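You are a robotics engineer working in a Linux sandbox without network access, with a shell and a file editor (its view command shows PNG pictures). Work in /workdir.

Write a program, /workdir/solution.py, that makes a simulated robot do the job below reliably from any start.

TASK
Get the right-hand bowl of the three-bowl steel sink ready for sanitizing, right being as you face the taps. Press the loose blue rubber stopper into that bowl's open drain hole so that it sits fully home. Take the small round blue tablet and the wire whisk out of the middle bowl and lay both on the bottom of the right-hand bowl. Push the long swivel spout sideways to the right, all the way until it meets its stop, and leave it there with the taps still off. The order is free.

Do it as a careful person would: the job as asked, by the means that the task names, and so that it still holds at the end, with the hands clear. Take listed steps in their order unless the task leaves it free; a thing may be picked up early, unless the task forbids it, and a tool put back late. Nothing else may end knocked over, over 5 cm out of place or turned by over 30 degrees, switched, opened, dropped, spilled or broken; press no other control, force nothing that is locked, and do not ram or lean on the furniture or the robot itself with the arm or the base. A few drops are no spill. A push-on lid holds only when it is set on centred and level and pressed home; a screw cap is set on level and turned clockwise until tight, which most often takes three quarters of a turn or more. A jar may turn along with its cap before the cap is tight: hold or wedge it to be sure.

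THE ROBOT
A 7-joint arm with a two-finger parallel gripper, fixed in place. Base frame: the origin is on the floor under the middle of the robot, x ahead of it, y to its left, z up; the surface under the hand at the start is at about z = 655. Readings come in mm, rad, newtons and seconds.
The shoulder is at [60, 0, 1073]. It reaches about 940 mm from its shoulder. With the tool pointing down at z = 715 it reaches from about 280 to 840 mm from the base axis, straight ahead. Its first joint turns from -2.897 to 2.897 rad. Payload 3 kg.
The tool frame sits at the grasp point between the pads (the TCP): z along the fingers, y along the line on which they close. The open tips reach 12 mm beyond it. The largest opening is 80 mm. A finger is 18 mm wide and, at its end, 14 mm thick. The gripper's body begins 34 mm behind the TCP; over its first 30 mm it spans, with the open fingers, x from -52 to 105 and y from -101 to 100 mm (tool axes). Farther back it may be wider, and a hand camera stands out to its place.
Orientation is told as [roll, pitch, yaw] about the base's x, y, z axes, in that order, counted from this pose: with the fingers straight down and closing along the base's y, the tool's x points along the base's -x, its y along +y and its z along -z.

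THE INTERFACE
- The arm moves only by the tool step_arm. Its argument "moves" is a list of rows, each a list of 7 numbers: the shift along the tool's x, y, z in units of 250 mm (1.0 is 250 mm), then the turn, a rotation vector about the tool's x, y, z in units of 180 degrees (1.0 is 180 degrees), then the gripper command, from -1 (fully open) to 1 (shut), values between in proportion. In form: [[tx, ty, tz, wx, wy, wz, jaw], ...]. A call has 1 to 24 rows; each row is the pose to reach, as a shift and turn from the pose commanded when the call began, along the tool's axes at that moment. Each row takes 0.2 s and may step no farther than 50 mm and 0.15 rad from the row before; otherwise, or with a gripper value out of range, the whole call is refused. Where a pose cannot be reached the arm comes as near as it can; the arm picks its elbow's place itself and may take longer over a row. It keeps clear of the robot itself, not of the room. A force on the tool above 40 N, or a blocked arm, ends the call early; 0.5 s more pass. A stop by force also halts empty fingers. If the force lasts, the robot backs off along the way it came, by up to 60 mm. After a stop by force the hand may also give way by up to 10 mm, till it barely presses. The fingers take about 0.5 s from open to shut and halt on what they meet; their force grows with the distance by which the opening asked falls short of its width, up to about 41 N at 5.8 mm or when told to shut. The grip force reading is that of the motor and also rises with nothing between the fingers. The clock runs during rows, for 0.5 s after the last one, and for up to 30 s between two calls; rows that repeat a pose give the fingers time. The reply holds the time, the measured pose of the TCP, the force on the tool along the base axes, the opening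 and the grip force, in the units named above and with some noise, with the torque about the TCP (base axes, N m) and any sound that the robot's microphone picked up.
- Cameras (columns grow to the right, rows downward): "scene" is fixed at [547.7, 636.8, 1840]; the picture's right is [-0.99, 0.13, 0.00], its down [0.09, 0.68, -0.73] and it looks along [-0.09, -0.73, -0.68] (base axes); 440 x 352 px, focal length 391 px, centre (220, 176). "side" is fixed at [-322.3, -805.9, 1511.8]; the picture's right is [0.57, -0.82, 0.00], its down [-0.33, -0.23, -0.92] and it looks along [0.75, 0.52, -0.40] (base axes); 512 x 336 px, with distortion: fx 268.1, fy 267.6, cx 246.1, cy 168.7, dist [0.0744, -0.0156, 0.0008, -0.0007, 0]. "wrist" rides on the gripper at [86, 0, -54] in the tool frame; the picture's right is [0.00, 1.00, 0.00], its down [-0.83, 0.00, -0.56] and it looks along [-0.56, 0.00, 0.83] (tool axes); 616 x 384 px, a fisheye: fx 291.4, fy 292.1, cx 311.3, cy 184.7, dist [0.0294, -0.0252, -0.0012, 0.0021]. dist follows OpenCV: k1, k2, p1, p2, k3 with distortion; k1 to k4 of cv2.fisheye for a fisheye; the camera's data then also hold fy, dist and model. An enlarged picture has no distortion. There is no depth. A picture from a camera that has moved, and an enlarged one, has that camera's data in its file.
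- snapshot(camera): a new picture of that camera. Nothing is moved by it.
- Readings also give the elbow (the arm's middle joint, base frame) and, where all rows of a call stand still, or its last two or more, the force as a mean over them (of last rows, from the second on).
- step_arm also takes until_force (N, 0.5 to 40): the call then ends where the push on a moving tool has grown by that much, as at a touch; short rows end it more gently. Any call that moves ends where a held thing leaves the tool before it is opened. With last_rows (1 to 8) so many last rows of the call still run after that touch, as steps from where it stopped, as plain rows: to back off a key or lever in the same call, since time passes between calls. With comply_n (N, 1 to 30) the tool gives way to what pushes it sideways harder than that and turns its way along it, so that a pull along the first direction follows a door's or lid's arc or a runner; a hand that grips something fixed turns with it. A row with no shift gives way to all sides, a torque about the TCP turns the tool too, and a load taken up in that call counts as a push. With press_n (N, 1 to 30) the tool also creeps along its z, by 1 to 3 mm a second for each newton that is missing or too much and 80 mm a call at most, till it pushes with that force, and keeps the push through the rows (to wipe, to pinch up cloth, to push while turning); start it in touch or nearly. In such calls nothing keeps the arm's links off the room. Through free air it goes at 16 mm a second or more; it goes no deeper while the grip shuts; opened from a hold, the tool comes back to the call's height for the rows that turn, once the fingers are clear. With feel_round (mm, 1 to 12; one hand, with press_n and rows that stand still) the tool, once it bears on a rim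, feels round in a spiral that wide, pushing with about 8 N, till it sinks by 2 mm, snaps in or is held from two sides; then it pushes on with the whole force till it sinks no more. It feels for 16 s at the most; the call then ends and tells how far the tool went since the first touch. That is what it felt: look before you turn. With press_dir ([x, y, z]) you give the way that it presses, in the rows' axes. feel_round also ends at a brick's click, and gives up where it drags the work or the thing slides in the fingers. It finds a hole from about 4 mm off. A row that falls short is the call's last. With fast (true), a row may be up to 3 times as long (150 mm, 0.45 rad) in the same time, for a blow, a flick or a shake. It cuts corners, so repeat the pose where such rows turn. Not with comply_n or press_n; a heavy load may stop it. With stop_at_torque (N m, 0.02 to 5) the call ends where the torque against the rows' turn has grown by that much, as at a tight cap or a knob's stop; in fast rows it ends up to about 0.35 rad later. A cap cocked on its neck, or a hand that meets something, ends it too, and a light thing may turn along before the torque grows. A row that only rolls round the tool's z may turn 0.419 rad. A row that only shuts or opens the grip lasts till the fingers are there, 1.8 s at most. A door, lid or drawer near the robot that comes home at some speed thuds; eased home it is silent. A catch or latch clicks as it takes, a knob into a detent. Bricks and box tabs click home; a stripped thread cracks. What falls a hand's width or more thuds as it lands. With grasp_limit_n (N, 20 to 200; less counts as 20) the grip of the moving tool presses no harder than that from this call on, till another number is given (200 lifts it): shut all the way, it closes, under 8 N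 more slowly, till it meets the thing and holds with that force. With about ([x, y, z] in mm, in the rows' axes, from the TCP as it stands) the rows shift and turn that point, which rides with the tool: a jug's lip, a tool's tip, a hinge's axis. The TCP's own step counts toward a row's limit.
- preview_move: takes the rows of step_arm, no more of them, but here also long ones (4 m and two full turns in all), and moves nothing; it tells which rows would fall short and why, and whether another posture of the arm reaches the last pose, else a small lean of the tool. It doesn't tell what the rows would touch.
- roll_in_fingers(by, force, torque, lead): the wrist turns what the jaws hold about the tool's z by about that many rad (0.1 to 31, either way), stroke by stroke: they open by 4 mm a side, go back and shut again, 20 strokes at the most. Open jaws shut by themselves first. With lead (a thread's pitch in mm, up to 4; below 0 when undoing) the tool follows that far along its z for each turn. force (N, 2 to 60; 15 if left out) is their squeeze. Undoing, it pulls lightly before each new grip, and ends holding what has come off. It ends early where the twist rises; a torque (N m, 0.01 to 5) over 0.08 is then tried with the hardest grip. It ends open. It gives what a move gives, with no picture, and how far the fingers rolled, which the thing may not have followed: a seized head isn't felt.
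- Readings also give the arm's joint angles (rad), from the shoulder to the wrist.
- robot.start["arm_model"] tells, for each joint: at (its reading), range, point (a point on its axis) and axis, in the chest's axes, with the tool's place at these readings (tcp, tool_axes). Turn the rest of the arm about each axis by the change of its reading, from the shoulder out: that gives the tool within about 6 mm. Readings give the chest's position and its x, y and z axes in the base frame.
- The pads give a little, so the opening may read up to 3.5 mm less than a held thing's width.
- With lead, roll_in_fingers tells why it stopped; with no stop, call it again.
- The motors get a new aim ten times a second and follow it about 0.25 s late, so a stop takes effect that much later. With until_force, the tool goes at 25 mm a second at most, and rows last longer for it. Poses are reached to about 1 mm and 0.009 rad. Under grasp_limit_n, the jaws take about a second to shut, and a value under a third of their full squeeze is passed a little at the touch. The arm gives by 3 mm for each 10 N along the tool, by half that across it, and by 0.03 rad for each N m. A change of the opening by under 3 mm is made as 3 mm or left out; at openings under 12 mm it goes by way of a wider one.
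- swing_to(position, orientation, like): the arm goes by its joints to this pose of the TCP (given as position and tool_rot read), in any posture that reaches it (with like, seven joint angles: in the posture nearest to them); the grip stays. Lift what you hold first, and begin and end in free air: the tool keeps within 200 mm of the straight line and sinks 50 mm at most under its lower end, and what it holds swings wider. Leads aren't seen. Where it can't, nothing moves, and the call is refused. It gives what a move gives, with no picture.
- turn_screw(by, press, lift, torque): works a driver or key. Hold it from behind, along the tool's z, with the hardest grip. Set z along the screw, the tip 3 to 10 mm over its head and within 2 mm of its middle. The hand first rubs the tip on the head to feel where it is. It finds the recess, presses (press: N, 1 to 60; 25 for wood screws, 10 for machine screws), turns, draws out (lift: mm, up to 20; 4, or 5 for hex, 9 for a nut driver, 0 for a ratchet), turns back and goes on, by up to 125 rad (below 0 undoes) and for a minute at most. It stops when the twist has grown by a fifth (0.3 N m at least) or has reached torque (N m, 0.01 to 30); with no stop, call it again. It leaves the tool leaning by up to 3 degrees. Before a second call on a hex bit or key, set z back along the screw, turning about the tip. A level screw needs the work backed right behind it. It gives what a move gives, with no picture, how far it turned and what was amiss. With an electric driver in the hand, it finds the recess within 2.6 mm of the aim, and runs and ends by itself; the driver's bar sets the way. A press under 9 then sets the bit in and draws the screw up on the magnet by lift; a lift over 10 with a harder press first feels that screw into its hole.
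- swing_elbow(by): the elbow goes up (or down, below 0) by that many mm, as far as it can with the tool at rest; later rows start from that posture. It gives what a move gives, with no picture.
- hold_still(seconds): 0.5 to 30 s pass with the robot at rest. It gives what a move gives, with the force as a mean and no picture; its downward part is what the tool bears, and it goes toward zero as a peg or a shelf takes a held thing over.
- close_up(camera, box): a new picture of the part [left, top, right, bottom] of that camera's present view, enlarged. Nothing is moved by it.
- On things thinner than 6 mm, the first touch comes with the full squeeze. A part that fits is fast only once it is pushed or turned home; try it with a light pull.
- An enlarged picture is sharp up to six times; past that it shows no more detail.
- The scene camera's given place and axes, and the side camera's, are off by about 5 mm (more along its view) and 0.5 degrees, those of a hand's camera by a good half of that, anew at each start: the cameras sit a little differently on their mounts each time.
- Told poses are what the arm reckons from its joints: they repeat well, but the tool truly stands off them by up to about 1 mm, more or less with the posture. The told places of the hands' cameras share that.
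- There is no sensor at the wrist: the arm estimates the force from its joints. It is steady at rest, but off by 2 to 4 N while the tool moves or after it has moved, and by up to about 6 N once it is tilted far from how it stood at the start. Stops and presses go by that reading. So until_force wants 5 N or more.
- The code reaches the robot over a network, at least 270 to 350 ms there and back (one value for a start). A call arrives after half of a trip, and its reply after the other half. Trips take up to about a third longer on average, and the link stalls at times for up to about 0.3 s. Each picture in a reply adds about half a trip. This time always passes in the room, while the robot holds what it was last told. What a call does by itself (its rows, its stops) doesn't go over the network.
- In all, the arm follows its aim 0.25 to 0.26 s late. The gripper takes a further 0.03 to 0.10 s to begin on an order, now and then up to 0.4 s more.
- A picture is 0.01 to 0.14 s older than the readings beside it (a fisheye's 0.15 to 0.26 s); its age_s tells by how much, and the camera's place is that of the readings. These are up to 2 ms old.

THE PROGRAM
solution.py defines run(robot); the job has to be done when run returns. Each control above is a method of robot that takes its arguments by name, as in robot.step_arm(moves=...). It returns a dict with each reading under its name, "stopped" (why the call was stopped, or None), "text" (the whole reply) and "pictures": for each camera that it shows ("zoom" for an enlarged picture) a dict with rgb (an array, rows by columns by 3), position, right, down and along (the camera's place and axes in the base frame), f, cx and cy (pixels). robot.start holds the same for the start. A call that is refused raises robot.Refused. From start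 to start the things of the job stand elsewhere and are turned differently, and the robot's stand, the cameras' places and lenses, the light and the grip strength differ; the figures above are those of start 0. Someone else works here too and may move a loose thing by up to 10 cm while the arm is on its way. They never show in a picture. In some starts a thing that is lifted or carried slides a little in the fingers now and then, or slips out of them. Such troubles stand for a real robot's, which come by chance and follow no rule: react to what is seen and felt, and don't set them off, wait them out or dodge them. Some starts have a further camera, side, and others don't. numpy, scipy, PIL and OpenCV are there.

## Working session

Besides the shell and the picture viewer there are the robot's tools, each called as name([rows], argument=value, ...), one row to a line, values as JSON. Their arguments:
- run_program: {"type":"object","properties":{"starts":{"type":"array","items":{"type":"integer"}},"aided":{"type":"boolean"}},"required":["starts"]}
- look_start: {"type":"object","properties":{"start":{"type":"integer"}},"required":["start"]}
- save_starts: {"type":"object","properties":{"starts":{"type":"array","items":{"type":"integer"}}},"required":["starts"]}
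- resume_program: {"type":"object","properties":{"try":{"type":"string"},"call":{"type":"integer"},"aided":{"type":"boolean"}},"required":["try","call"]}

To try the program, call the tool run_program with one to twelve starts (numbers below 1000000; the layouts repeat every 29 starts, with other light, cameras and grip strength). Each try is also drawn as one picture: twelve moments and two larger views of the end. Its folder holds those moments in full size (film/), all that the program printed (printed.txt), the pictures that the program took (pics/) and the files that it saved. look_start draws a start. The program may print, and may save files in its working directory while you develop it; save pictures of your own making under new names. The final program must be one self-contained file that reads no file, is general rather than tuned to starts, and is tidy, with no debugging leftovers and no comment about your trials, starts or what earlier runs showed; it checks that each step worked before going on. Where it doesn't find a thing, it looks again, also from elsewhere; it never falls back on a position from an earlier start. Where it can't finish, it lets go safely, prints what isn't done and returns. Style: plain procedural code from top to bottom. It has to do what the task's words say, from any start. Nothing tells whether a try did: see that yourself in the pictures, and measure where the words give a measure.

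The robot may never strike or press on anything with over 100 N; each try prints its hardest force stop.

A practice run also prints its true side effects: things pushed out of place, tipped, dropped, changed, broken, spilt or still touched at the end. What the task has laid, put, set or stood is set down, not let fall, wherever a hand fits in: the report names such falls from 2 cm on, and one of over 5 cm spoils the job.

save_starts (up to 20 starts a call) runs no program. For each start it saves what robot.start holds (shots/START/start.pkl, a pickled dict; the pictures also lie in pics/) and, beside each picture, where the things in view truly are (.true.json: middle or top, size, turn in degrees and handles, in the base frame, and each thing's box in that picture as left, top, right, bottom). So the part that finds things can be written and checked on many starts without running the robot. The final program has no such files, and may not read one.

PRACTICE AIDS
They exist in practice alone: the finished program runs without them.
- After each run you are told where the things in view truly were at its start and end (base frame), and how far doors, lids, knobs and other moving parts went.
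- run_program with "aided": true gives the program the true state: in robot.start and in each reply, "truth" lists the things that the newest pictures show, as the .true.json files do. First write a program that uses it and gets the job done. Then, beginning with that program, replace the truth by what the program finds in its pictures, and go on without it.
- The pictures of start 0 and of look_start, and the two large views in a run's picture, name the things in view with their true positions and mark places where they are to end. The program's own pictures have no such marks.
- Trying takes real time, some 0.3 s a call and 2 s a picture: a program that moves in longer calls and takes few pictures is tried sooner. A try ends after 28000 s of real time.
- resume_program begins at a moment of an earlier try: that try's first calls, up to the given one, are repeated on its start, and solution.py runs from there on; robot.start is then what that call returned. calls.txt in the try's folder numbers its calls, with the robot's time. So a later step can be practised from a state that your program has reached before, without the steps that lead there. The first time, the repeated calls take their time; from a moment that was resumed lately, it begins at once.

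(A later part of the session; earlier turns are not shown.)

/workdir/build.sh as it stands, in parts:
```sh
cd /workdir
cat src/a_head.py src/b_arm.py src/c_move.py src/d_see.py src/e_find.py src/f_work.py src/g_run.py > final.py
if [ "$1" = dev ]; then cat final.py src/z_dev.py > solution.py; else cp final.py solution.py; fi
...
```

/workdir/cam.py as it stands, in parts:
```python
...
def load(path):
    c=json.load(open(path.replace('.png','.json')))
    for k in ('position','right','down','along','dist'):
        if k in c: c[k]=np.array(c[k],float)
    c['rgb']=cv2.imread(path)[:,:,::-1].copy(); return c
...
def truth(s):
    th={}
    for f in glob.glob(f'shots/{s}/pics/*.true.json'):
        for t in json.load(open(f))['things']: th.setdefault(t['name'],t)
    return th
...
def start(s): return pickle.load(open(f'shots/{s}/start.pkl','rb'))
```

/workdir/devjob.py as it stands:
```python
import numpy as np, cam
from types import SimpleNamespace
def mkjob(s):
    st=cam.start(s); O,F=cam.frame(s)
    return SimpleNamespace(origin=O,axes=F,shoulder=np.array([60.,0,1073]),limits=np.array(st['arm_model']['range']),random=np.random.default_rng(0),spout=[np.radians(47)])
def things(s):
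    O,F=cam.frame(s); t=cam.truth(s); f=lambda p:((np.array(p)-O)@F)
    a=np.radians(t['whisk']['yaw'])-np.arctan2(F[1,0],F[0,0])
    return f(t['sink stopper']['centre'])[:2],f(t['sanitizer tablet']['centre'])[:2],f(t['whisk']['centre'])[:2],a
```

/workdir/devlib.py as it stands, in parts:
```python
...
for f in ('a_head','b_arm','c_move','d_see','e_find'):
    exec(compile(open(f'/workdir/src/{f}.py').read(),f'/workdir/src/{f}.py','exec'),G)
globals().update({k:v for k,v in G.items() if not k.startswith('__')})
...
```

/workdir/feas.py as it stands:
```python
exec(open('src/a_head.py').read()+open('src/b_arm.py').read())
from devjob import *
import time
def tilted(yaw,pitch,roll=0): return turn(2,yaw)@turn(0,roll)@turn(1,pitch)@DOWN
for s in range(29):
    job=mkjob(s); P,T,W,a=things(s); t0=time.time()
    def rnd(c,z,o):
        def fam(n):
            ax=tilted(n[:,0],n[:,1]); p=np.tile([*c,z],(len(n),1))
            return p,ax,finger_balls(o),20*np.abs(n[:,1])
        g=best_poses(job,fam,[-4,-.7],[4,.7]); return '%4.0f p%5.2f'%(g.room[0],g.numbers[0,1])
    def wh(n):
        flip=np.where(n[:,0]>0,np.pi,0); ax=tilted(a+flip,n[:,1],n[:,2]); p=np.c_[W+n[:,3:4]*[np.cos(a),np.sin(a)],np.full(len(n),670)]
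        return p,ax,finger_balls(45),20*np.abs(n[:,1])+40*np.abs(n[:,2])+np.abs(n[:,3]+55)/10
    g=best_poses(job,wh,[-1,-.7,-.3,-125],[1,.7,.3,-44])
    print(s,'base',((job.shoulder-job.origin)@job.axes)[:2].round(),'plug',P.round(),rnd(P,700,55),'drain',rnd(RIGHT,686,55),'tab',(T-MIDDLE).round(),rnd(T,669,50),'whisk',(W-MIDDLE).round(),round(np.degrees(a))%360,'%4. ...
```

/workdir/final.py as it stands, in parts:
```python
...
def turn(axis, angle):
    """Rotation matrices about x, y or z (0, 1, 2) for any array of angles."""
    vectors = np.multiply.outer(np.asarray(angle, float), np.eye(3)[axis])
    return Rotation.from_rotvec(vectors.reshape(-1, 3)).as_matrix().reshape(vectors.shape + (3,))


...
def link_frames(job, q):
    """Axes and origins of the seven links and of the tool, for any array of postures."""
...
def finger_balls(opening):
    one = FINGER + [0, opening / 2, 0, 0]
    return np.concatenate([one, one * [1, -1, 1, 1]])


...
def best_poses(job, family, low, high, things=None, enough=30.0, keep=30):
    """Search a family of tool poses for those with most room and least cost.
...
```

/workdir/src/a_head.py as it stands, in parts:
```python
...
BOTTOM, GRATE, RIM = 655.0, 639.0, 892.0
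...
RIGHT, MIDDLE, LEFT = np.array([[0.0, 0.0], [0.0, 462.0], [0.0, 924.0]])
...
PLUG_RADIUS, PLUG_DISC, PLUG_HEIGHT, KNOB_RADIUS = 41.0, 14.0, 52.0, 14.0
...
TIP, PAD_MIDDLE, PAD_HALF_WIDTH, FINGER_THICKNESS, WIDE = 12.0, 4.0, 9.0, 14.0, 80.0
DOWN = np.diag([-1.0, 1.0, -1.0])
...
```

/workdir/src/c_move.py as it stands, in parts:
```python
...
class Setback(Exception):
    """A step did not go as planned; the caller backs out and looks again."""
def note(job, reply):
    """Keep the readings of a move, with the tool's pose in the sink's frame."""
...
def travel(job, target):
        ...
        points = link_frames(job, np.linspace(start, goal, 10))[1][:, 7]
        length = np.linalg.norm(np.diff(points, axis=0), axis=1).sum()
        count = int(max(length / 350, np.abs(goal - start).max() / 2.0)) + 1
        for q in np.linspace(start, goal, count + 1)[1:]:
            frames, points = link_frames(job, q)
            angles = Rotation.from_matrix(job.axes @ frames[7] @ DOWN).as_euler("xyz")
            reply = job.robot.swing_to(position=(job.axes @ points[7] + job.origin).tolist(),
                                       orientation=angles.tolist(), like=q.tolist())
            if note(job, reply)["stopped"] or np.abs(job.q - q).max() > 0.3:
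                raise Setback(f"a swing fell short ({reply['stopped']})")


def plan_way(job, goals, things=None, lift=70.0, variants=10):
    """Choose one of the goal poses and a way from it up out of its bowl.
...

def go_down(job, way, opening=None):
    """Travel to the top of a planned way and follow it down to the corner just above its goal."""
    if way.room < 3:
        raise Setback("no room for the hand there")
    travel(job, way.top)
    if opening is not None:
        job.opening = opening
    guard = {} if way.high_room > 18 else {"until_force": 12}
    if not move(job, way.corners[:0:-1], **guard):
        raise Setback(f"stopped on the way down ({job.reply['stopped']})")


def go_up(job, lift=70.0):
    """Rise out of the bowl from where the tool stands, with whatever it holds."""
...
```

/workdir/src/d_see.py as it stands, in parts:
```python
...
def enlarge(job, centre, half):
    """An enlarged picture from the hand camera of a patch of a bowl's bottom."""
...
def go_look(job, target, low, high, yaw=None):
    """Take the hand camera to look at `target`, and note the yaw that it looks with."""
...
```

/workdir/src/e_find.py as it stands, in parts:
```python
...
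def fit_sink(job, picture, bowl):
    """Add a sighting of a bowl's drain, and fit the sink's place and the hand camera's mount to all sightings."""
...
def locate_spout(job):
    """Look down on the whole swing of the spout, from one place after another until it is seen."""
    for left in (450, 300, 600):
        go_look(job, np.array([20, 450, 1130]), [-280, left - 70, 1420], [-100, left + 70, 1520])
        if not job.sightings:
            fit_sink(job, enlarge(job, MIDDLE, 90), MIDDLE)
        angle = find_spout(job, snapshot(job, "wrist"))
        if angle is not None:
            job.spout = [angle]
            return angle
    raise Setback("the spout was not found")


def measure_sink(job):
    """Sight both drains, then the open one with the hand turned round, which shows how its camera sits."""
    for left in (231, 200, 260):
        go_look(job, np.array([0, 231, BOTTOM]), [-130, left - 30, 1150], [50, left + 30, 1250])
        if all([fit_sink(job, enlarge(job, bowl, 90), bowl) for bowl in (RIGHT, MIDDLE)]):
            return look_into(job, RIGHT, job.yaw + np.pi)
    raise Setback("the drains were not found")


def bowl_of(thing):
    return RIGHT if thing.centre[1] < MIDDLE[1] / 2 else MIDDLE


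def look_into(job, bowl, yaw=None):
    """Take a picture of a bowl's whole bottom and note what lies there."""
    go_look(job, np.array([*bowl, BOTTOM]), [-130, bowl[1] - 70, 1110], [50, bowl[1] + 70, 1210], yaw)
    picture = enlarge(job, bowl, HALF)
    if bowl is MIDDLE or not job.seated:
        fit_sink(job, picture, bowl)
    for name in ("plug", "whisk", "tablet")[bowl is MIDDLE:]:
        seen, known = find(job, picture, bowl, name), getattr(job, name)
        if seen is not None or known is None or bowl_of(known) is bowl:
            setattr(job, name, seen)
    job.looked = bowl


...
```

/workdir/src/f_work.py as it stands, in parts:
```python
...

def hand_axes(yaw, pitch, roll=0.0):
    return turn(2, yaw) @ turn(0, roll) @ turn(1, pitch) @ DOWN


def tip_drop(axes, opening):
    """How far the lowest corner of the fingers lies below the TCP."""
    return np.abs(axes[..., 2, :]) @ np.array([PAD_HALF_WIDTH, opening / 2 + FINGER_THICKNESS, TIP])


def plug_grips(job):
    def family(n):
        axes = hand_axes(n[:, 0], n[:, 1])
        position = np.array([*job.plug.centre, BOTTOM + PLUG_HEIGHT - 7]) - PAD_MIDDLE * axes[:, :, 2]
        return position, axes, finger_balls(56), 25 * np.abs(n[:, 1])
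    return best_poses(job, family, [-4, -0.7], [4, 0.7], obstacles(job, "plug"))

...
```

```bash
cd /workdir && python3 feas.py; python3 -c "
import cam,json
print(json.dumps(cam.truth(0),indent=0)[:3000])"
```

```text
0 base [-496.  462.] plug [ 74. 120.]   30 p-0.40 drain   40 p 0.00 tab [-115.  -86.]   31 p 0.01 whisk [153.   3.] 89    8 [  0.     0.3  -54.87] 1.1
1 base [-446.  512.] plug [178.  32.]   30 p-0.31 drain   39 p 0.00 tab [ -13. -139.]   30 p-0.05 whisk [132.  41.] 80   30 [ 1.0000e-02  1.0000e-02 -1.0033e+02] 1.1
2 base [-546.  412.] plug [-125. -148.]   28 p-0.31 drain   42 p 0.00 tab [ -34. -125.]   40 p 0.00 whisk [ 97. 109.] 358   23 [  0.     0.3  -57.91] 1.1
3 base [-496.  412.] plug [-125. -131.]   29 p-0.13 drain   45 p-0.00 tab [-100.  -57.]   30 p 0.01 whisk [ 88. 134.] 195  -18 [ -0.    0.1 -44. ] 1.1
4 base [-496.  462.] plug [183. -39.]   30 p-0.50 drain   40 p 0.00 tab [-100.    1.]   30 p 0.01 whisk [78. 74.] 270   34 [ -0.     0.   -54.46] 1.1
5 base [-514.  419.] plug [-124.  -74.]   30 p 0.00 drain   43 p-0.00 tab [-153.  -58.]   30 p-0.35 whisk [77. 75.] 270   37 [ -0.     0.   -54.46] 1.2
6 base [-564.  370.] plug [-18. 132.]   30 p-0.44 drain   46 p-0.00 tab [-193.  -40.]   17 p-0.47 whisk [ 27. 128.] 188   -0 [-1.000e-02 -3.000e-01 -4.545e+01] 1.1
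7 base [-464.  554.] plug [146.  70.]   31 p-0.33 drain   34 p 0.00 tab [ -50. -186.]   11 p-0.53 whisk [141.   3.] 75   30 [-1.0000e-02  0.0000e+00 -1.0469e+02] 1.2
8 base [-463.  504.] plug [159. 114.]   30 p-0.53 drain   38 p-0.00 tab [-61. -79.]   40 p 0.00 whisk [147.  36.] 82   26 [  -0.     -0.27 -112.95] 1.2
9 base [-463.  504.] plug [155. -46.]   32 p-0.32 drain   38 p-0.00 tab [-124.  -10.]   32 p 0.10 whisk [129.  26.] 273   30 [  0.    -0.23 -58.28] 1.2
10 base [-614.  420.] plug [-78. -11.]   41 p-0.00 drain   39 p 0.00 tab [  59. -178.]   16 p-0.49 whisk [ 98. 123.] 178   11 [-2.000e-02  2.800e-01 -5.911e+01] 1.1
11 base [-546.  412.] plug [166. -38.]   30 p-0.46 drain   42 p 0.00 tab [  92. -118.]   46 p 0.00 whisk [193. -30.] 252  -45 [-2.0e-02 -3.0e-01 -4.4e+01] 1.1
12 base [-396.  462.] plug [154.  82.]   32 p-0.34 drain   45 p-0.00 tab [-169.  -81.]   28 p-0.37 whisk [123.  55.] 83   30 [-0.000e+00  4.000e-02 -6.159e+01] 1.1
13 base [-564.  470.] plug [ 81. -33.]   32 p-0.24 drain   36 p-0.00 tab [ -84. -173.]   19 p-0.46 whisk [ 96. -62.] 268   44 [ -0.     0.   -59.86] 1.1
14 base [-446.  512.] plug [-117. -167.]   30 p-0.54 drain   39 p 0.00 tab [-160.  -41.]   33 p-0.08 whisk [ 46. 128.] 172   23 [   0.      0.3  -121.83] 1.1
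15 base [-446.  512.] plug [-127.  -81.]   30 p-0.00 drain   39 p 0.00 tab [-147. -100.]   24 p-0.17 whisk [144. -52.] 256    6 [-3.0e-02 -3.0e-01 -4.4e+01] 1.2
16 base [-513.  420.] plug [ -13. -119.]   39 p 0.00 drain   43 p 0.00 tab [ -96. -132.]   31 p 0.00 whisk [144. -64.] 289   31 [  0.     0.   -88.63] 1.2
17 base [-446.  462.] plug [-111.   52.]   30 p-0.12 drain   43 p-0.00 tab [-59. -83.]   48 p 0.00 whisk [119.  -3.] 86   30 [-1.00e-02 -4.00e-02 -5.37e+01] 1.2
18 base [-446.  512.] plug [187.  14.]   30 p-0.43 drain   39 p 0.00 tab [  49. -173.]   20 p-0.46 whisk [163.  70.] 89   -2 [  0.    -0.3  -55.23] 1.2
19 base [-446.  512.] plug [-195.   96.]   22 p-0.70 drain   39 p 0.00 tab [ -89. -154.]   27 p-0.27 whisk [78. 75.] 270   32 [ -0.     0.   -54.46] 1.2
20 base [-564.  370.] plug [156. 131.]   28 p 0.68 drain   46 p-0.00 tab [ -72. -168.]   22 p-0.43 whisk [  1. 123.] 178   13 [ -0.     0.29 -57.38] 1.2
21 base [-564.  470.] plug [-95. -53.]   33 p 0.00 drain   36 p-0.00 tab [  12. -193.]    7 p-0.56 whisk [141. -60.] 77   29 [-1.000e-02  1.800e-01 -7.983e+01] 1.2
22 base [-496.  462.] plug [ 62. -96.]   30 p 0.05 drain   40 p 0.00 tab [-189.  -35.]   20 p-0.45 whisk [ -6. 146.] 341  -25 [ 1.000e-02 -2.000e-02 -9.793e+01] 1.2
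23 base [-496.  462.] plug [ 58. -83.]   33 p 0.00 drain   40 p 0.00 tab [-130.   60.]   32 p-0.27 whisk [ 54. 139.] 190  -20 [ 1.0e-02 -1.1e-01 -4.4e+01] 1.2
24 base [-446.  412.] plug [180.  80.]   30 p-0.47 drain   47 p-0.00 tab [-47. -98.]   36 p 0.00 whisk [180.   1.] 111  -32 [  0.08  -0.3  -44.  ] 1.1
25 base [-446.  512.] plug [  68. -164.]   30 p-0.56 drain   39 p 0.00 tab [-108.  -78.]   31 p-0.00 whisk [78. 75.] 270   32 [ -0.     0.   -54.46] 1.1
26 base [-663.  369.] plug [-64.  86.]   31 p-0.27 drain   43 p-0.00 tab [-93.  23.]   31 p-0.10 whisk [78. 75.] 270   30 [ -0.15  -0.07 -53.43] 1.1
27 base [-764.  270.] plug [-22. 179.]   24 p-0.62 drain    9 p-0.27 tab [-58. -89.]   30 p 0.08 whisk [78. 75.] 270 -999 [ -0.    -0.   -56.98] 1.2
28 base [-564.  455.] plug [ -46. -121.]   39 p-0.00 drain   38 p 0.00 tab [-116.  -49.]   31 p 0.19 whisk [100.   5.] 272   36 [-1.000e-02 -0.000e+00 -5.429e+01] 1.2
{
"sink stopper": {
"name": "sink stopper",
"centre": [
630.0,
-342.0,
681.0
],
"size": [
82.0,
82.0,
52.0
],
"yaw": -168.0,
"tilt": 0,
"foot_top_z": [
655.0,
707.0
],
"box": [
300,
139,
326,
163
]
},
"sanitize sink drain": {
"name": "sanitize sink drain",
"top": [
556.0,
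-462.0,
639.0
],
"size": [
90.0,
90.0
],
"yaw": -90.0
},
"sanitizer tablet": {
"name": "sanitizer tablet",
"centre": [
441.0,
-86.0,
660.0
],
"size": [
23.0,
23.0,
11.0
],
"yaw": -74.0,
"tilt": 0,
"foot_top_z": [
655.0,
666.0
],
"box": [
397,
90,
406,
99
]
},
"sanitize sink": {
"name": "sanitize sink",
"top": [
556.0,
-462.0,
655.0
],
"size": [
398.0,
450.0
],
"yaw": -90.0
},
"whisk": {
"name": "whisk",
"centre": [
709.0,
3.0,
682.0
],
"size": [
289.0,
56.0,
53.0
],
"yaw": 89.0,
"tilt": 0,
"foot_top_z": [
655.0,
708.0
],
"handles": [
[
709.0,
-77.0,
669.0
]
],
"box": [
373,
168,
455,
185
]
},
"sink spout": {
"name": "sink spout",
"centre": [
672.0,
112.0,
1142.0
],
"handles": [
[
612.0,
176.0,
1182.0
]
],
"moves": "turns",
"axis": [
0.0,
0.0,
1.0
],
"pivot": [
788.0,
-12.0,
1007.0
],
"now": -45.0,
"shut_open": [
-52.0,
52.0
],
"box": [
468,
227,
581,
298
]
}
}
```

```bash
cd /workdir && python3 -c "
import cam,json,numpy as np
for s in range(29):
    st=cam.start(s); t=cam.truth(s)
    print(s,st['chest position'],st['arm_model']['point'][0],t['sanitize sink']['top'],t['sanitize sink']['yaw'],t['whisk']['centre'],t['whisk']['yaw'],t['whisk'].get('handles'),list(st['pictures']))
"
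```

```text
0 [0.1, 0.1, 1073.1] [60.0, 0.0, 0.0] [556.0, -462.0, 655.0] -90.0 [709.0, 3.0, 682.0] 89.0 [[709.0, -77.0, 669.0]] ['scene', 'wrist', 'side']
1 [-0.1, 0.0, 1073.1] [60.0, 0.0, 0.0] [506.0, -512.0, 655.0] -90.0 [638.0, -9.0, 682.0] 80.0 [[625.0, -88.0, 669.0]] ['scene', 'wrist', 'side']
2 [0.0, -0.1, 1073.3] [60.0, 0.0, 0.0] [606.0, -412.0, 655.0] -90.0 [703.0, 159.0, 682.0] -2.0 [[623.0, 160.0, 669.0]] ['scene', 'wrist', 'side']
3 [0.0, 0.1, 1073.1] [60.0, 0.0, 0.0] [556.0, -412.0, 655.0] -90.0 [644.0, 184.0, 682.0] -165.0 [[721.0, 207.0, 669.0]] ['scene', 'wrist', 'side']
4 [0.1, 0.1, 1073.1] [60.0, 0.0, 0.0] [556.0, -462.0, 655.0] -90.0 [634.0, 74.0, 682.0] -90.0 [[632.0, 154.0, 669.0]] ['scene', 'wrist', 'side']
5 [-0.1, 0.1, 1073.0] [60.0, 0.0, 0.0] [720.0, 67.0, 655.0] -45.0 [395.0, 501.0, 682.0] -45.0 [[337.0, 556.0, 669.0]] ['scene', 'wrist', 'side']
6 [-0.2, 0.1, 1073.0] [60.0, 0.0, 0.0] [720.0, 137.0, 655.0] -45.0 [322.0, 573.0, 682.0] -127.0 [[369.0, 638.0, 669.0]] ['scene', 'wrist', 'side']
7 [0.1, -0.1, 1073.0] [60.0, 0.0, 0.0] [-4.0, -720.0, 655.0] -135.0 [425.0, -491.0, 682.0] 30.0 [[356.0, -533.0, 669.0]] ['scene', 'wrist', 'side']
8 [-0.2, -0.1, 1072.9] [60.0, 0.0, 0.0] [31.0, -684.0, 655.0] -135.0 [487.0, -436.0, 682.0] 37.0 [[424.0, -486.0, 669.0]] ['scene', 'wrist', 'side']
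9 [-0.0, -0.1, 1072.8] [60.0, 0.0, 0.0] [31.0, -684.0, 655.0] -135.0 [467.0, -430.0, 682.0] -132.0 [[519.0, -369.0, 669.0]] ['scene', 'wrist', 'side']
10 [-0.1, 0.1, 1072.9] [60.0, 0.0, 0.0] [791.0, 137.0, 655.0] -45.0 [446.0, 620.0, 682.0] -137.0 [[504.0, 676.0, 669.0]] ['scene', 'wrist', 'side']
11 [0.2, 0.2, 1073.0] [60.0, 0.0, 0.0] [606.0, -412.0, 655.0] -90.0 [799.0, 20.0, 682.0] -108.0 [[822.0, 97.0, 669.0]] ['scene', 'wrist', 'side']
12 [0.2, 0.1, 1072.9] [60.0, 0.0, 0.0] [456.0, -462.0, 655.0] -90.0 [579.0, 55.0, 682.0] 83.0 [[571.0, -25.0, 669.0]] ['scene', 'wrist', 'side']
13 [0.2, -0.0, 1072.9] [60.0, 0.0, 0.0] [791.0, 67.0, 655.0] -45.0 [576.0, 418.0, 682.0] -47.0 [[520.0, 475.0, 669.0]] ['scene', 'wrist', 'side']
14 [0.0, 0.1, 1073.0] [60.0, 0.0, 0.0] [506.0, -512.0, 655.0] -90.0 [552.0, 78.0, 682.0] 172.0 [[632.0, 69.0, 669.0]] ['scene', 'wrist', 'side']
15 [0.2, -0.0, 1072.9] [60.0, 0.0, 0.0] [506.0, -512.0, 655.0] -90.0 [650.0, -102.0, 682.0] -104.0 [[668.0, -24.0, 669.0]] ['scene', 'wrist', 'side']
16 [-0.1, -0.1, 1073.0] [60.0, 0.0, 0.0] [720.0, 66.0, 655.0] -45.0 [540.0, 449.0, 682.0] -26.0 [[466.0, 482.0, 669.0]] ['scene', 'wrist', 'side']
17 [0.0, 0.0, 1073.1] [60.0, 0.0, 0.0] [506.0, -462.0, 655.0] -90.0 [625.0, -3.0, 682.0] 86.0 [[622.0, -83.0, 669.0]] ['scene', 'wrist', 'side']
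18 [0.0, 0.1, 1072.8] [60.0, 0.0, 0.0] [506.0, -512.0, 655.0] -90.0 [669.0, 20.0, 682.0] 89.0 [[669.0, -60.0, 669.0]] ['scene', 'wrist', 'side']
19 [0.0, 0.0, 1073.1] [60.0, 0.0, 0.0] [506.0, -512.0, 655.0] -90.0 [584.0, 25.0, 682.0] -90.0 [[582.0, 105.0, 669.0]] ['scene', 'wrist', 'side']
20 [0.0, -0.0, 1073.0] [60.0, 0.0, 0.0] [720.0, 137.0, 655.0] -45.0 [307.0, 551.0, 682.0] -137.0 [[365.0, 607.0, 669.0]] ['scene', 'wrist', 'side']
21 [-0.0, 0.1, 1073.0] [60.0, 0.0, 0.0] [791.0, 67.0, 655.0] -45.0 [607.0, 451.0, 682.0] 122.0 [[652.0, 384.0, 669.0]] ['scene', 'wrist', 'side']
22 [-0.1, 0.1, 1073.1] [60.0, 0.0, 0.0] [556.0, -462.0, 655.0] -90.0 [550.0, 146.0, 682.0] -19.0 [[474.0, 170.0, 669.0]] ['scene', 'wrist', 'side']
23 [0.0, 0.0, 1073.1] [60.0, 0.0, 0.0] [556.0, -462.0, 655.0] -90.0 [610.0, 139.0, 682.0] -170.0 [[688.0, 156.0, 669.0]] ['scene', 'wrist', 'side']
24 [-0.3, -0.0, 1072.9] [60.0, 0.0, 0.0] [506.0, -412.0, 655.0] -90.0 [686.0, 51.0, 682.0] 111.0 [[717.0, -23.0, 669.0]] ['scene', 'wrist', 'side']
25 [-0.1, -0.1, 1073.0] [60.0, 0.0, 0.0] [506.0, -512.0, 655.0] -90.0 [584.0, 25.0, 682.0] -90.0 [[582.0, 105.0, 669.0]] ['scene', 'wrist', 'side']
26 [0.2, -0.0, 1073.1] [60.0, 0.0, 0.0] [790.0, 208.0, 655.0] -45.0 [466.0, 643.0, 682.0] -45.0 [[408.0, 698.0, 669.0]] ['scene', 'wrist', 'side']
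27 [-0.2, 0.1, 1073.2] [60.0, 0.0, 0.0] [791.0, 349.0, 655.0] -45.0 [466.0, 784.0, 682.0] -45.0 [[408.0, 839.0, 669.0]] ['scene', 'wrist', 'side']
28 [-0.2, 0.0, 1072.9] [60.0, 0.0, 0.0] [137.0, -720.0, 655.0] -135.0 [538.0, -460.0, 682.0] -133.0 [[591.0, -400.0, 669.0]] ['scene', 'wrist', 'side']
```

look_start(start=27)

```text
time: 0.0
position: [427.3, 76.2, 1412.5]
tool_rot: [0.0, 0.0, 0.0]
ft_force: [0.0, 0.0, 0.0]
wrist_torque: [0.0, 0.0, 0.0]
opening: 79.9
grasp_force: 0.0
joint angles: [0.051, -0.372, 0.103, 1.552, 0.04, 1.96, 0.162]
elbow: [21.2, 7.1, 1396.9]
chest position: [-0.2, 0.1, 1073.2]
chest axes: [[1.0, 0.0, 0.0], [0.0, 1.0, 0.0], [0.0, 0.0, 1.0]]
pictures: runs/011_start27/pics/000_scene.png, runs/011_start27/pics/000_wrist.png, runs/011_start27/pics/000_side.png
```

```bash
cd /workdir && python3 -c "
import cv2,numpy as np
ims=[cv2.imread(f'runs/011_start27/pics/000_{k}.png') for k in ('scene','side','wrist')]
ims=[cv2.resize(i,None,fx=1.6,fy=1.6,interpolation=cv2.INTER_CUBIC) for i in ims]
W=ims[0].shape[1]+ims[1].shape[1]; H=max(ims[0].shape[0],ims[1].shape[0])
o=np.zeros((H+ims[2].shape[0],W,3),np.uint8)
o[:ims[0].shape[0],:ims[0].shape[1]]=ims[0]; o[:ims[1].shape[0],ims[0].shape[1]:]=ims[1]; o[H:,:ims[2].shape[1]]=ims[2]
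cv2.imwrite('v/s27.png',o)"
```

```text
(no output)
```

View /workdir/v/s27.png

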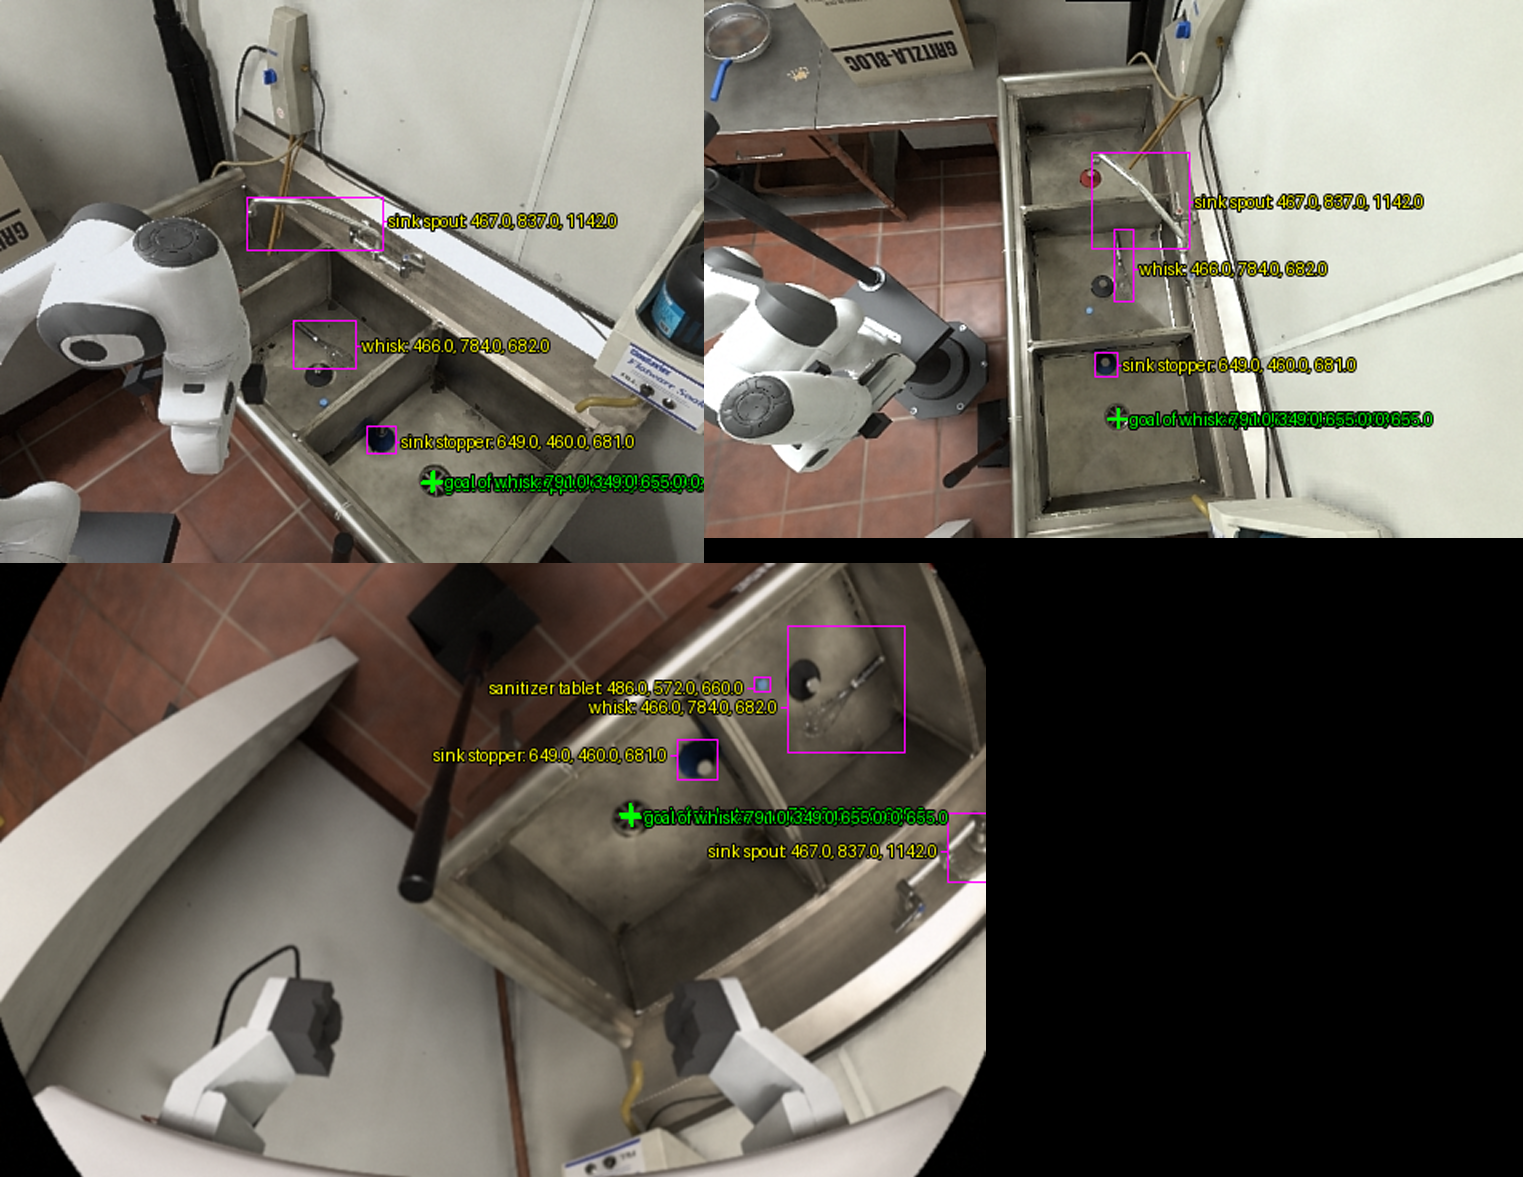

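```bash
cd /workdir && cp -r src src_v10 && python3 - <<'EOF'
import re
def sub(f,a,b,n=1):
    s=open(f'src/{f}.py').read(); assert s.count(a)>=1,(f,a); open(f'src/{f}.py','w').write(s.replace(a,b) if n==0 else s.replace(a,b,n))

# travel: geometric check
sub('c_move','''            if note(job, reply)["stopped"] or np.abs(job.q - q).max() > 0.3:
                raise Setback(f"a swing fell short ({reply['stopped']})")''',
'''            if note(job, reply)["stopped"] or np.linalg.norm(link_frames(job, job.q)[1] - points, axis=1).max() > 50:
                raise Setback(f"a swing fell short ({reply['stopped']})")''')

# helper for poses over the drain
sub('c_move','''def go_down(job, way, opening=None):''','''def hand_axes(yaw, pitch, roll=0.0):
    return turn(2, yaw) @ turn(0, roll) @ turn(1, pitch) @ DOWN


def way_to_drain(job, opening, things=None, yaw=None):
    """A way down to where the finger tips touch the knob of a stopper that is home in the right-hand drain."""
    def family(n):
        axes = hand_axes(n[:, 0], n[:, 1])
        tips = np.array([*RIGHT, GRATE + PLUG_HEIGHT]) + PAD_HALF_WIDTH * np.tanh(20 * n[:, 1:2]) * axes[:, :, 0]
        cost = 60 * np.abs(n[:, 1]) + (0 if yaw is None else 20 * (1 - np.cos(n[:, 0] - yaw)))
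        return tips - TIP * axes[:, :, 2], axes, finger_balls(opening), cost
    return plan_way(job, best_poses(job, family, [-4, -0.6], [4, 0.6], things, enough=20), things)


def go_down(job, way, opening=None):''')
sub('f_work','''def hand_axes(yaw, pitch, roll=0.0):
    return turn(2, yaw) @ turn(0, roll) @ turn(1, pitch) @ DOWN


''','')

s=open('src/e_find.py').read()
a=s.index('def measure_sink'); b=s.index('def bowl_of')
s=s[:a]+'''def measure_sink(job):
    """Sight both drains from above, then the open one close by from two sides, which shows how the camera sits."""
    go_look(job, np.array([0, 231, BOTTOM]), [-130, 200, 1150], [50, 260, 1250], job.yaw + np.pi / 2)
    if not any([fit_sink(job, enlarge(job, bowl, 90), bowl) for bowl in (RIGHT, MIDDLE)]):
        raise Setback("the drains were not found")
    yaw = None
    for _ in range(2):
        go_up(job)
        way = way_to_drain(job, WIDE, yaw=yaw)
        go_down(job, way)
        fit_sink(job, enlarge(job, RIGHT, 90), RIGHT)
        yaw = way.numbers[0] + np.pi
    return True


'''+s[b:]
s=s.replace('''    if bowl is MIDDLE or not job.seated:
        fit_sink(job, picture, bowl)
''','')
s=s.replace('''[-280, left - 70, 1420], [-100, left + 70, 1520])''','''[-280, left - 70, 1420], [60, left + 70, 1520], 0.0)''')
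open('src/e_find.py','w').write(s)
EOF
python3 -c "
import cam,json,glob
for s in range(29):
    t=json.load(open(sorted(glob.glob(f'shots/{s}/pics/*side*.true.json'))[0]))
    t=t if isinstance(t,list) else t.get('things',t)
    print(s,[(x['name'],x.get('now')) for x in t])
" | cut -c1-250 | head -30; cat cam.py | head -40
```

```text
0 [('sink stopper', None), ('sanitize sink drain', None), ('sanitizer tablet', None), ('sanitize sink', None), ('whisk', None), ('sink spout', -45.0)]
1 [('sink stopper', None), ('sanitize sink drain', None), ('sanitizer tablet', None), ('sanitize sink', None), ('whisk', None), ('sink spout', -45.0)]
2 [('sink stopper', None), ('sanitize sink drain', None), ('sanitizer tablet', None), ('sanitize sink', None), ('whisk', None), ('sink spout', -45.0)]
3 [('sink stopper', None), ('sanitize sink drain', None), ('sanitizer tablet', None), ('sanitize sink', None), ('whisk', None), ('sink spout', -45.0)]
4 [('sink stopper', None), ('sanitize sink drain', None), ('sanitizer tablet', None), ('sanitize sink', None), ('whisk', None), ('sink spout', -45.0)]
5 [('sink stopper', None), ('sanitize sink drain', None), ('sanitizer tablet', None), ('sanitize sink', None), ('whisk', None), ('sink spout', -45.0)]
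6 [('sink stopper', None), ('sanitize sink drain', None), ('sanitizer tablet', None), ('sanitize sink', None), ('whisk', None), ('sink spout', -45.0)]
7 [('sink stopper', None), ('sanitize sink drain', None), ('sanitizer tablet', None), ('sanitize sink', None), ('whisk', None), ('sink spout', -45.0)]
8 [('sink stopper', None), ('sanitize sink drain', None), ('sanitizer tablet', None), ('sanitize sink', None), ('whisk', None), ('sink spout', -45.0)]
9 [('sink stopper', None), ('sanitize sink drain', None), ('sanitizer tablet', None), ('sanitize sink', None), ('whisk', None), ('sink spout', -45.0)]
10 [('sink stopper', None), ('sanitize sink drain', None), ('sanitizer tablet', None), ('sanitize sink', None), ('whisk', None), ('sink spout', -45.0)]
11 [('sink stopper', None), ('sanitize sink drain', None), ('sanitizer tablet', None), ('sanitize sink', None), ('whisk', None), ('sink spout', -45.0)]
12 [('sink stopper', None), ('sanitize sink drain', None), ('sanitizer tablet', None), ('sanitize sink', None), ('whisk', None), ('sink spout', -45.0)]
13 [('sink stopper', None), ('sanitize sink drain', None), ('sanitizer tablet', None), ('sanitize sink', None), ('whisk', None), ('sink spout', -45.0)]
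14 [('sink stopper', None), ('sanitize sink drain', None), ('sanitizer tablet', None), ('sanitize sink', None), ('whisk', None), ('sink spout', -45.0)]
15 [('sink stopper', None), ('sanitize sink drain', None), ('sanitizer tablet', None), ('sanitize sink', None), ('whisk', None), ('sink spout', -45.0)]
16 [('sink stopper', None), ('sanitize sink drain', None), ('sanitizer tablet', None), ('sanitize sink', None), ('whisk', None), ('sink spout', -45.0)]
17 [('sink stopper', None), ('sanitize sink drain', None), ('sanitizer tablet', None), ('sanitize sink', None), ('whisk', None), ('sink spout', -45.0)]
18 [('sink stopper', None), ('sanitize sink drain', None), ('sanitizer tablet', None), ('sanitize sink', None), ('whisk', None), ('sink spout', -45.0), ('pot soap knob', 0.0)]
19 [('sink stopper', None), ('sanitize sink drain', None), ('sanitizer tablet', None), ('sanitize sink', None), ('whisk', None), ('sink spout', -45.0)]
20 [('sink stopper', None), ('sanitize sink drain', None), ('sanitizer tablet', None), ('sanitize sink', None), ('whisk', None), ('sink spout', -45.0)]
21 [('sink stopper', None), ('sanitize sink drain', None), ('sanitizer tablet', None), ('sanitize sink', None), ('whisk', None), ('sink spout', -45.0)]
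22 [('sink stopper', None), ('sanitize sink drain', None), ('sanitizer tablet', None), ('sanitize sink', None), ('whisk', None), ('sink spout', -45.0)]
23 [('sink stopper', None), ('sanitize sink drain', None), ('sanitizer tablet', None), ('sanitize sink', None), ('whisk', None), ('sink spout', -45.0)]
24 [('sink stopper', None), ('sanitize sink drain', None), ('sanitizer tablet', None), ('sanitize sink', None), ('whisk', None), ('sink spout', -45.0)]
25 [('sink stopper', None), ('sanitize sink drain', None), ('sanitizer tablet', None), ('sanitize sink', None), ('whisk', None), ('sink spout', -45.0)]
26 [('sink stopper', None), ('sanitize sink drain', None), ('sanitizer tablet', None), ('sanitize sink', None), ('whisk', None), ('sink spout', -45.0)]
27 [('sink stopper', None), ('sanitize sink drain', None), ('sanitizer tablet', None), ('sanitize sink', None), ('whisk', None), ('sink spout', -45.0)]
28 [('sink stopper', None), ('sanitize sink drain', None), ('sanitizer tablet', None), ('sanitize sink', None), ('whisk', None), ('sink spout', -45.0)]
import numpy as np, cv2, json, pickle, glob
def load(path):
    c=json.load(open(path.replace('.png','.json')))
    for k in ('position','right','down','along','dist'):
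        if k in c: c[k]=np.array(c[k],float)
    c['rgb']=cv2.imread(path)[:,:,::-1].copy(); return c
def project(c,P):
    d=np.asarray(P,float)-c['position']
    x,y,z=d@c['right'],d@c['down'],d@c['along']
    m=c.get('model'); fy=c.get('fy',c['f'])
    if m=='fisheye':
        r=np.hypot(x,y)+1e-9; t=np.arctan2(r,z); k=c['dist']; t2=t*t
        s=t*(1+t2*(k[0]+t2*(k[1]+t2*(k[2]+t2*k[3]))))/r; a,b=x*s,y*s; ok=t<1.2
    else:
        ok=z>1; z=np.where(ok,z,1); a,b=x/z,y/z
        if m=='radial':
            k=c['dist']; r2=a*a+b*b; ok=ok&(r2<2.2); g=1+r2*(k[0]+r2*(k[1]+r2*k[4]))
            a,b=a*g+2*k[2]*a*b+k[3]*(r2+2*a*a),b*g+k[2]*(r2+2*b*b)+2*k[3]*a*b
    return np.stack([np.where(ok,c['f']*a+c['cx'],-1e4),np.where(ok,fy*b+c['cy'],-1e4)],-1)
def ray(c,px):
    px=np.asarray(px,np.float64).reshape(-1,1,2)
    K=np.array([[c['f'],0,c['cx']],[0,c.get('fy',c['f']),c['cy']],[0,0,1]])
    m=c.get('model')
    if m=='fisheye': n=cv2.fisheye.undistortPoints(px,K,c['dist'])
    else: n=cv2.undistortPoints(px,K,c.get('dist',np.zeros(5)))
    n=n.reshape(-1,2); d=n[:,:1]*c['right']+n[:,1:]*c['down']+c['along']
    return d/np.linalg.norm(d,axis=1,keepdims=True)
def onz(c,px,z):
    d=ray(c,px); return c['position']+d*((z-c['position'][2])/d[:,2])[:,None]
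def tri(obs):
    A=np.zeros((3,3));b=np.zeros(3)
    for c,px in obs:
        d=ray(c,px)[0];M=np.eye(3)-np.outer(d,d);A+=M;b+=M@c['position']
    P=np.linalg.solve(A,b)
    return P,[round(float(np.linalg.norm(project(c,P)-px)),1) for c,px in obs]
def truth(s):
    th={}
    for f in glob.glob(f'shots/{s}/pics/*.true.json'):
        for t in json.load(open(f))['things']: th.setdefault(t['name'],t)
    return th
```

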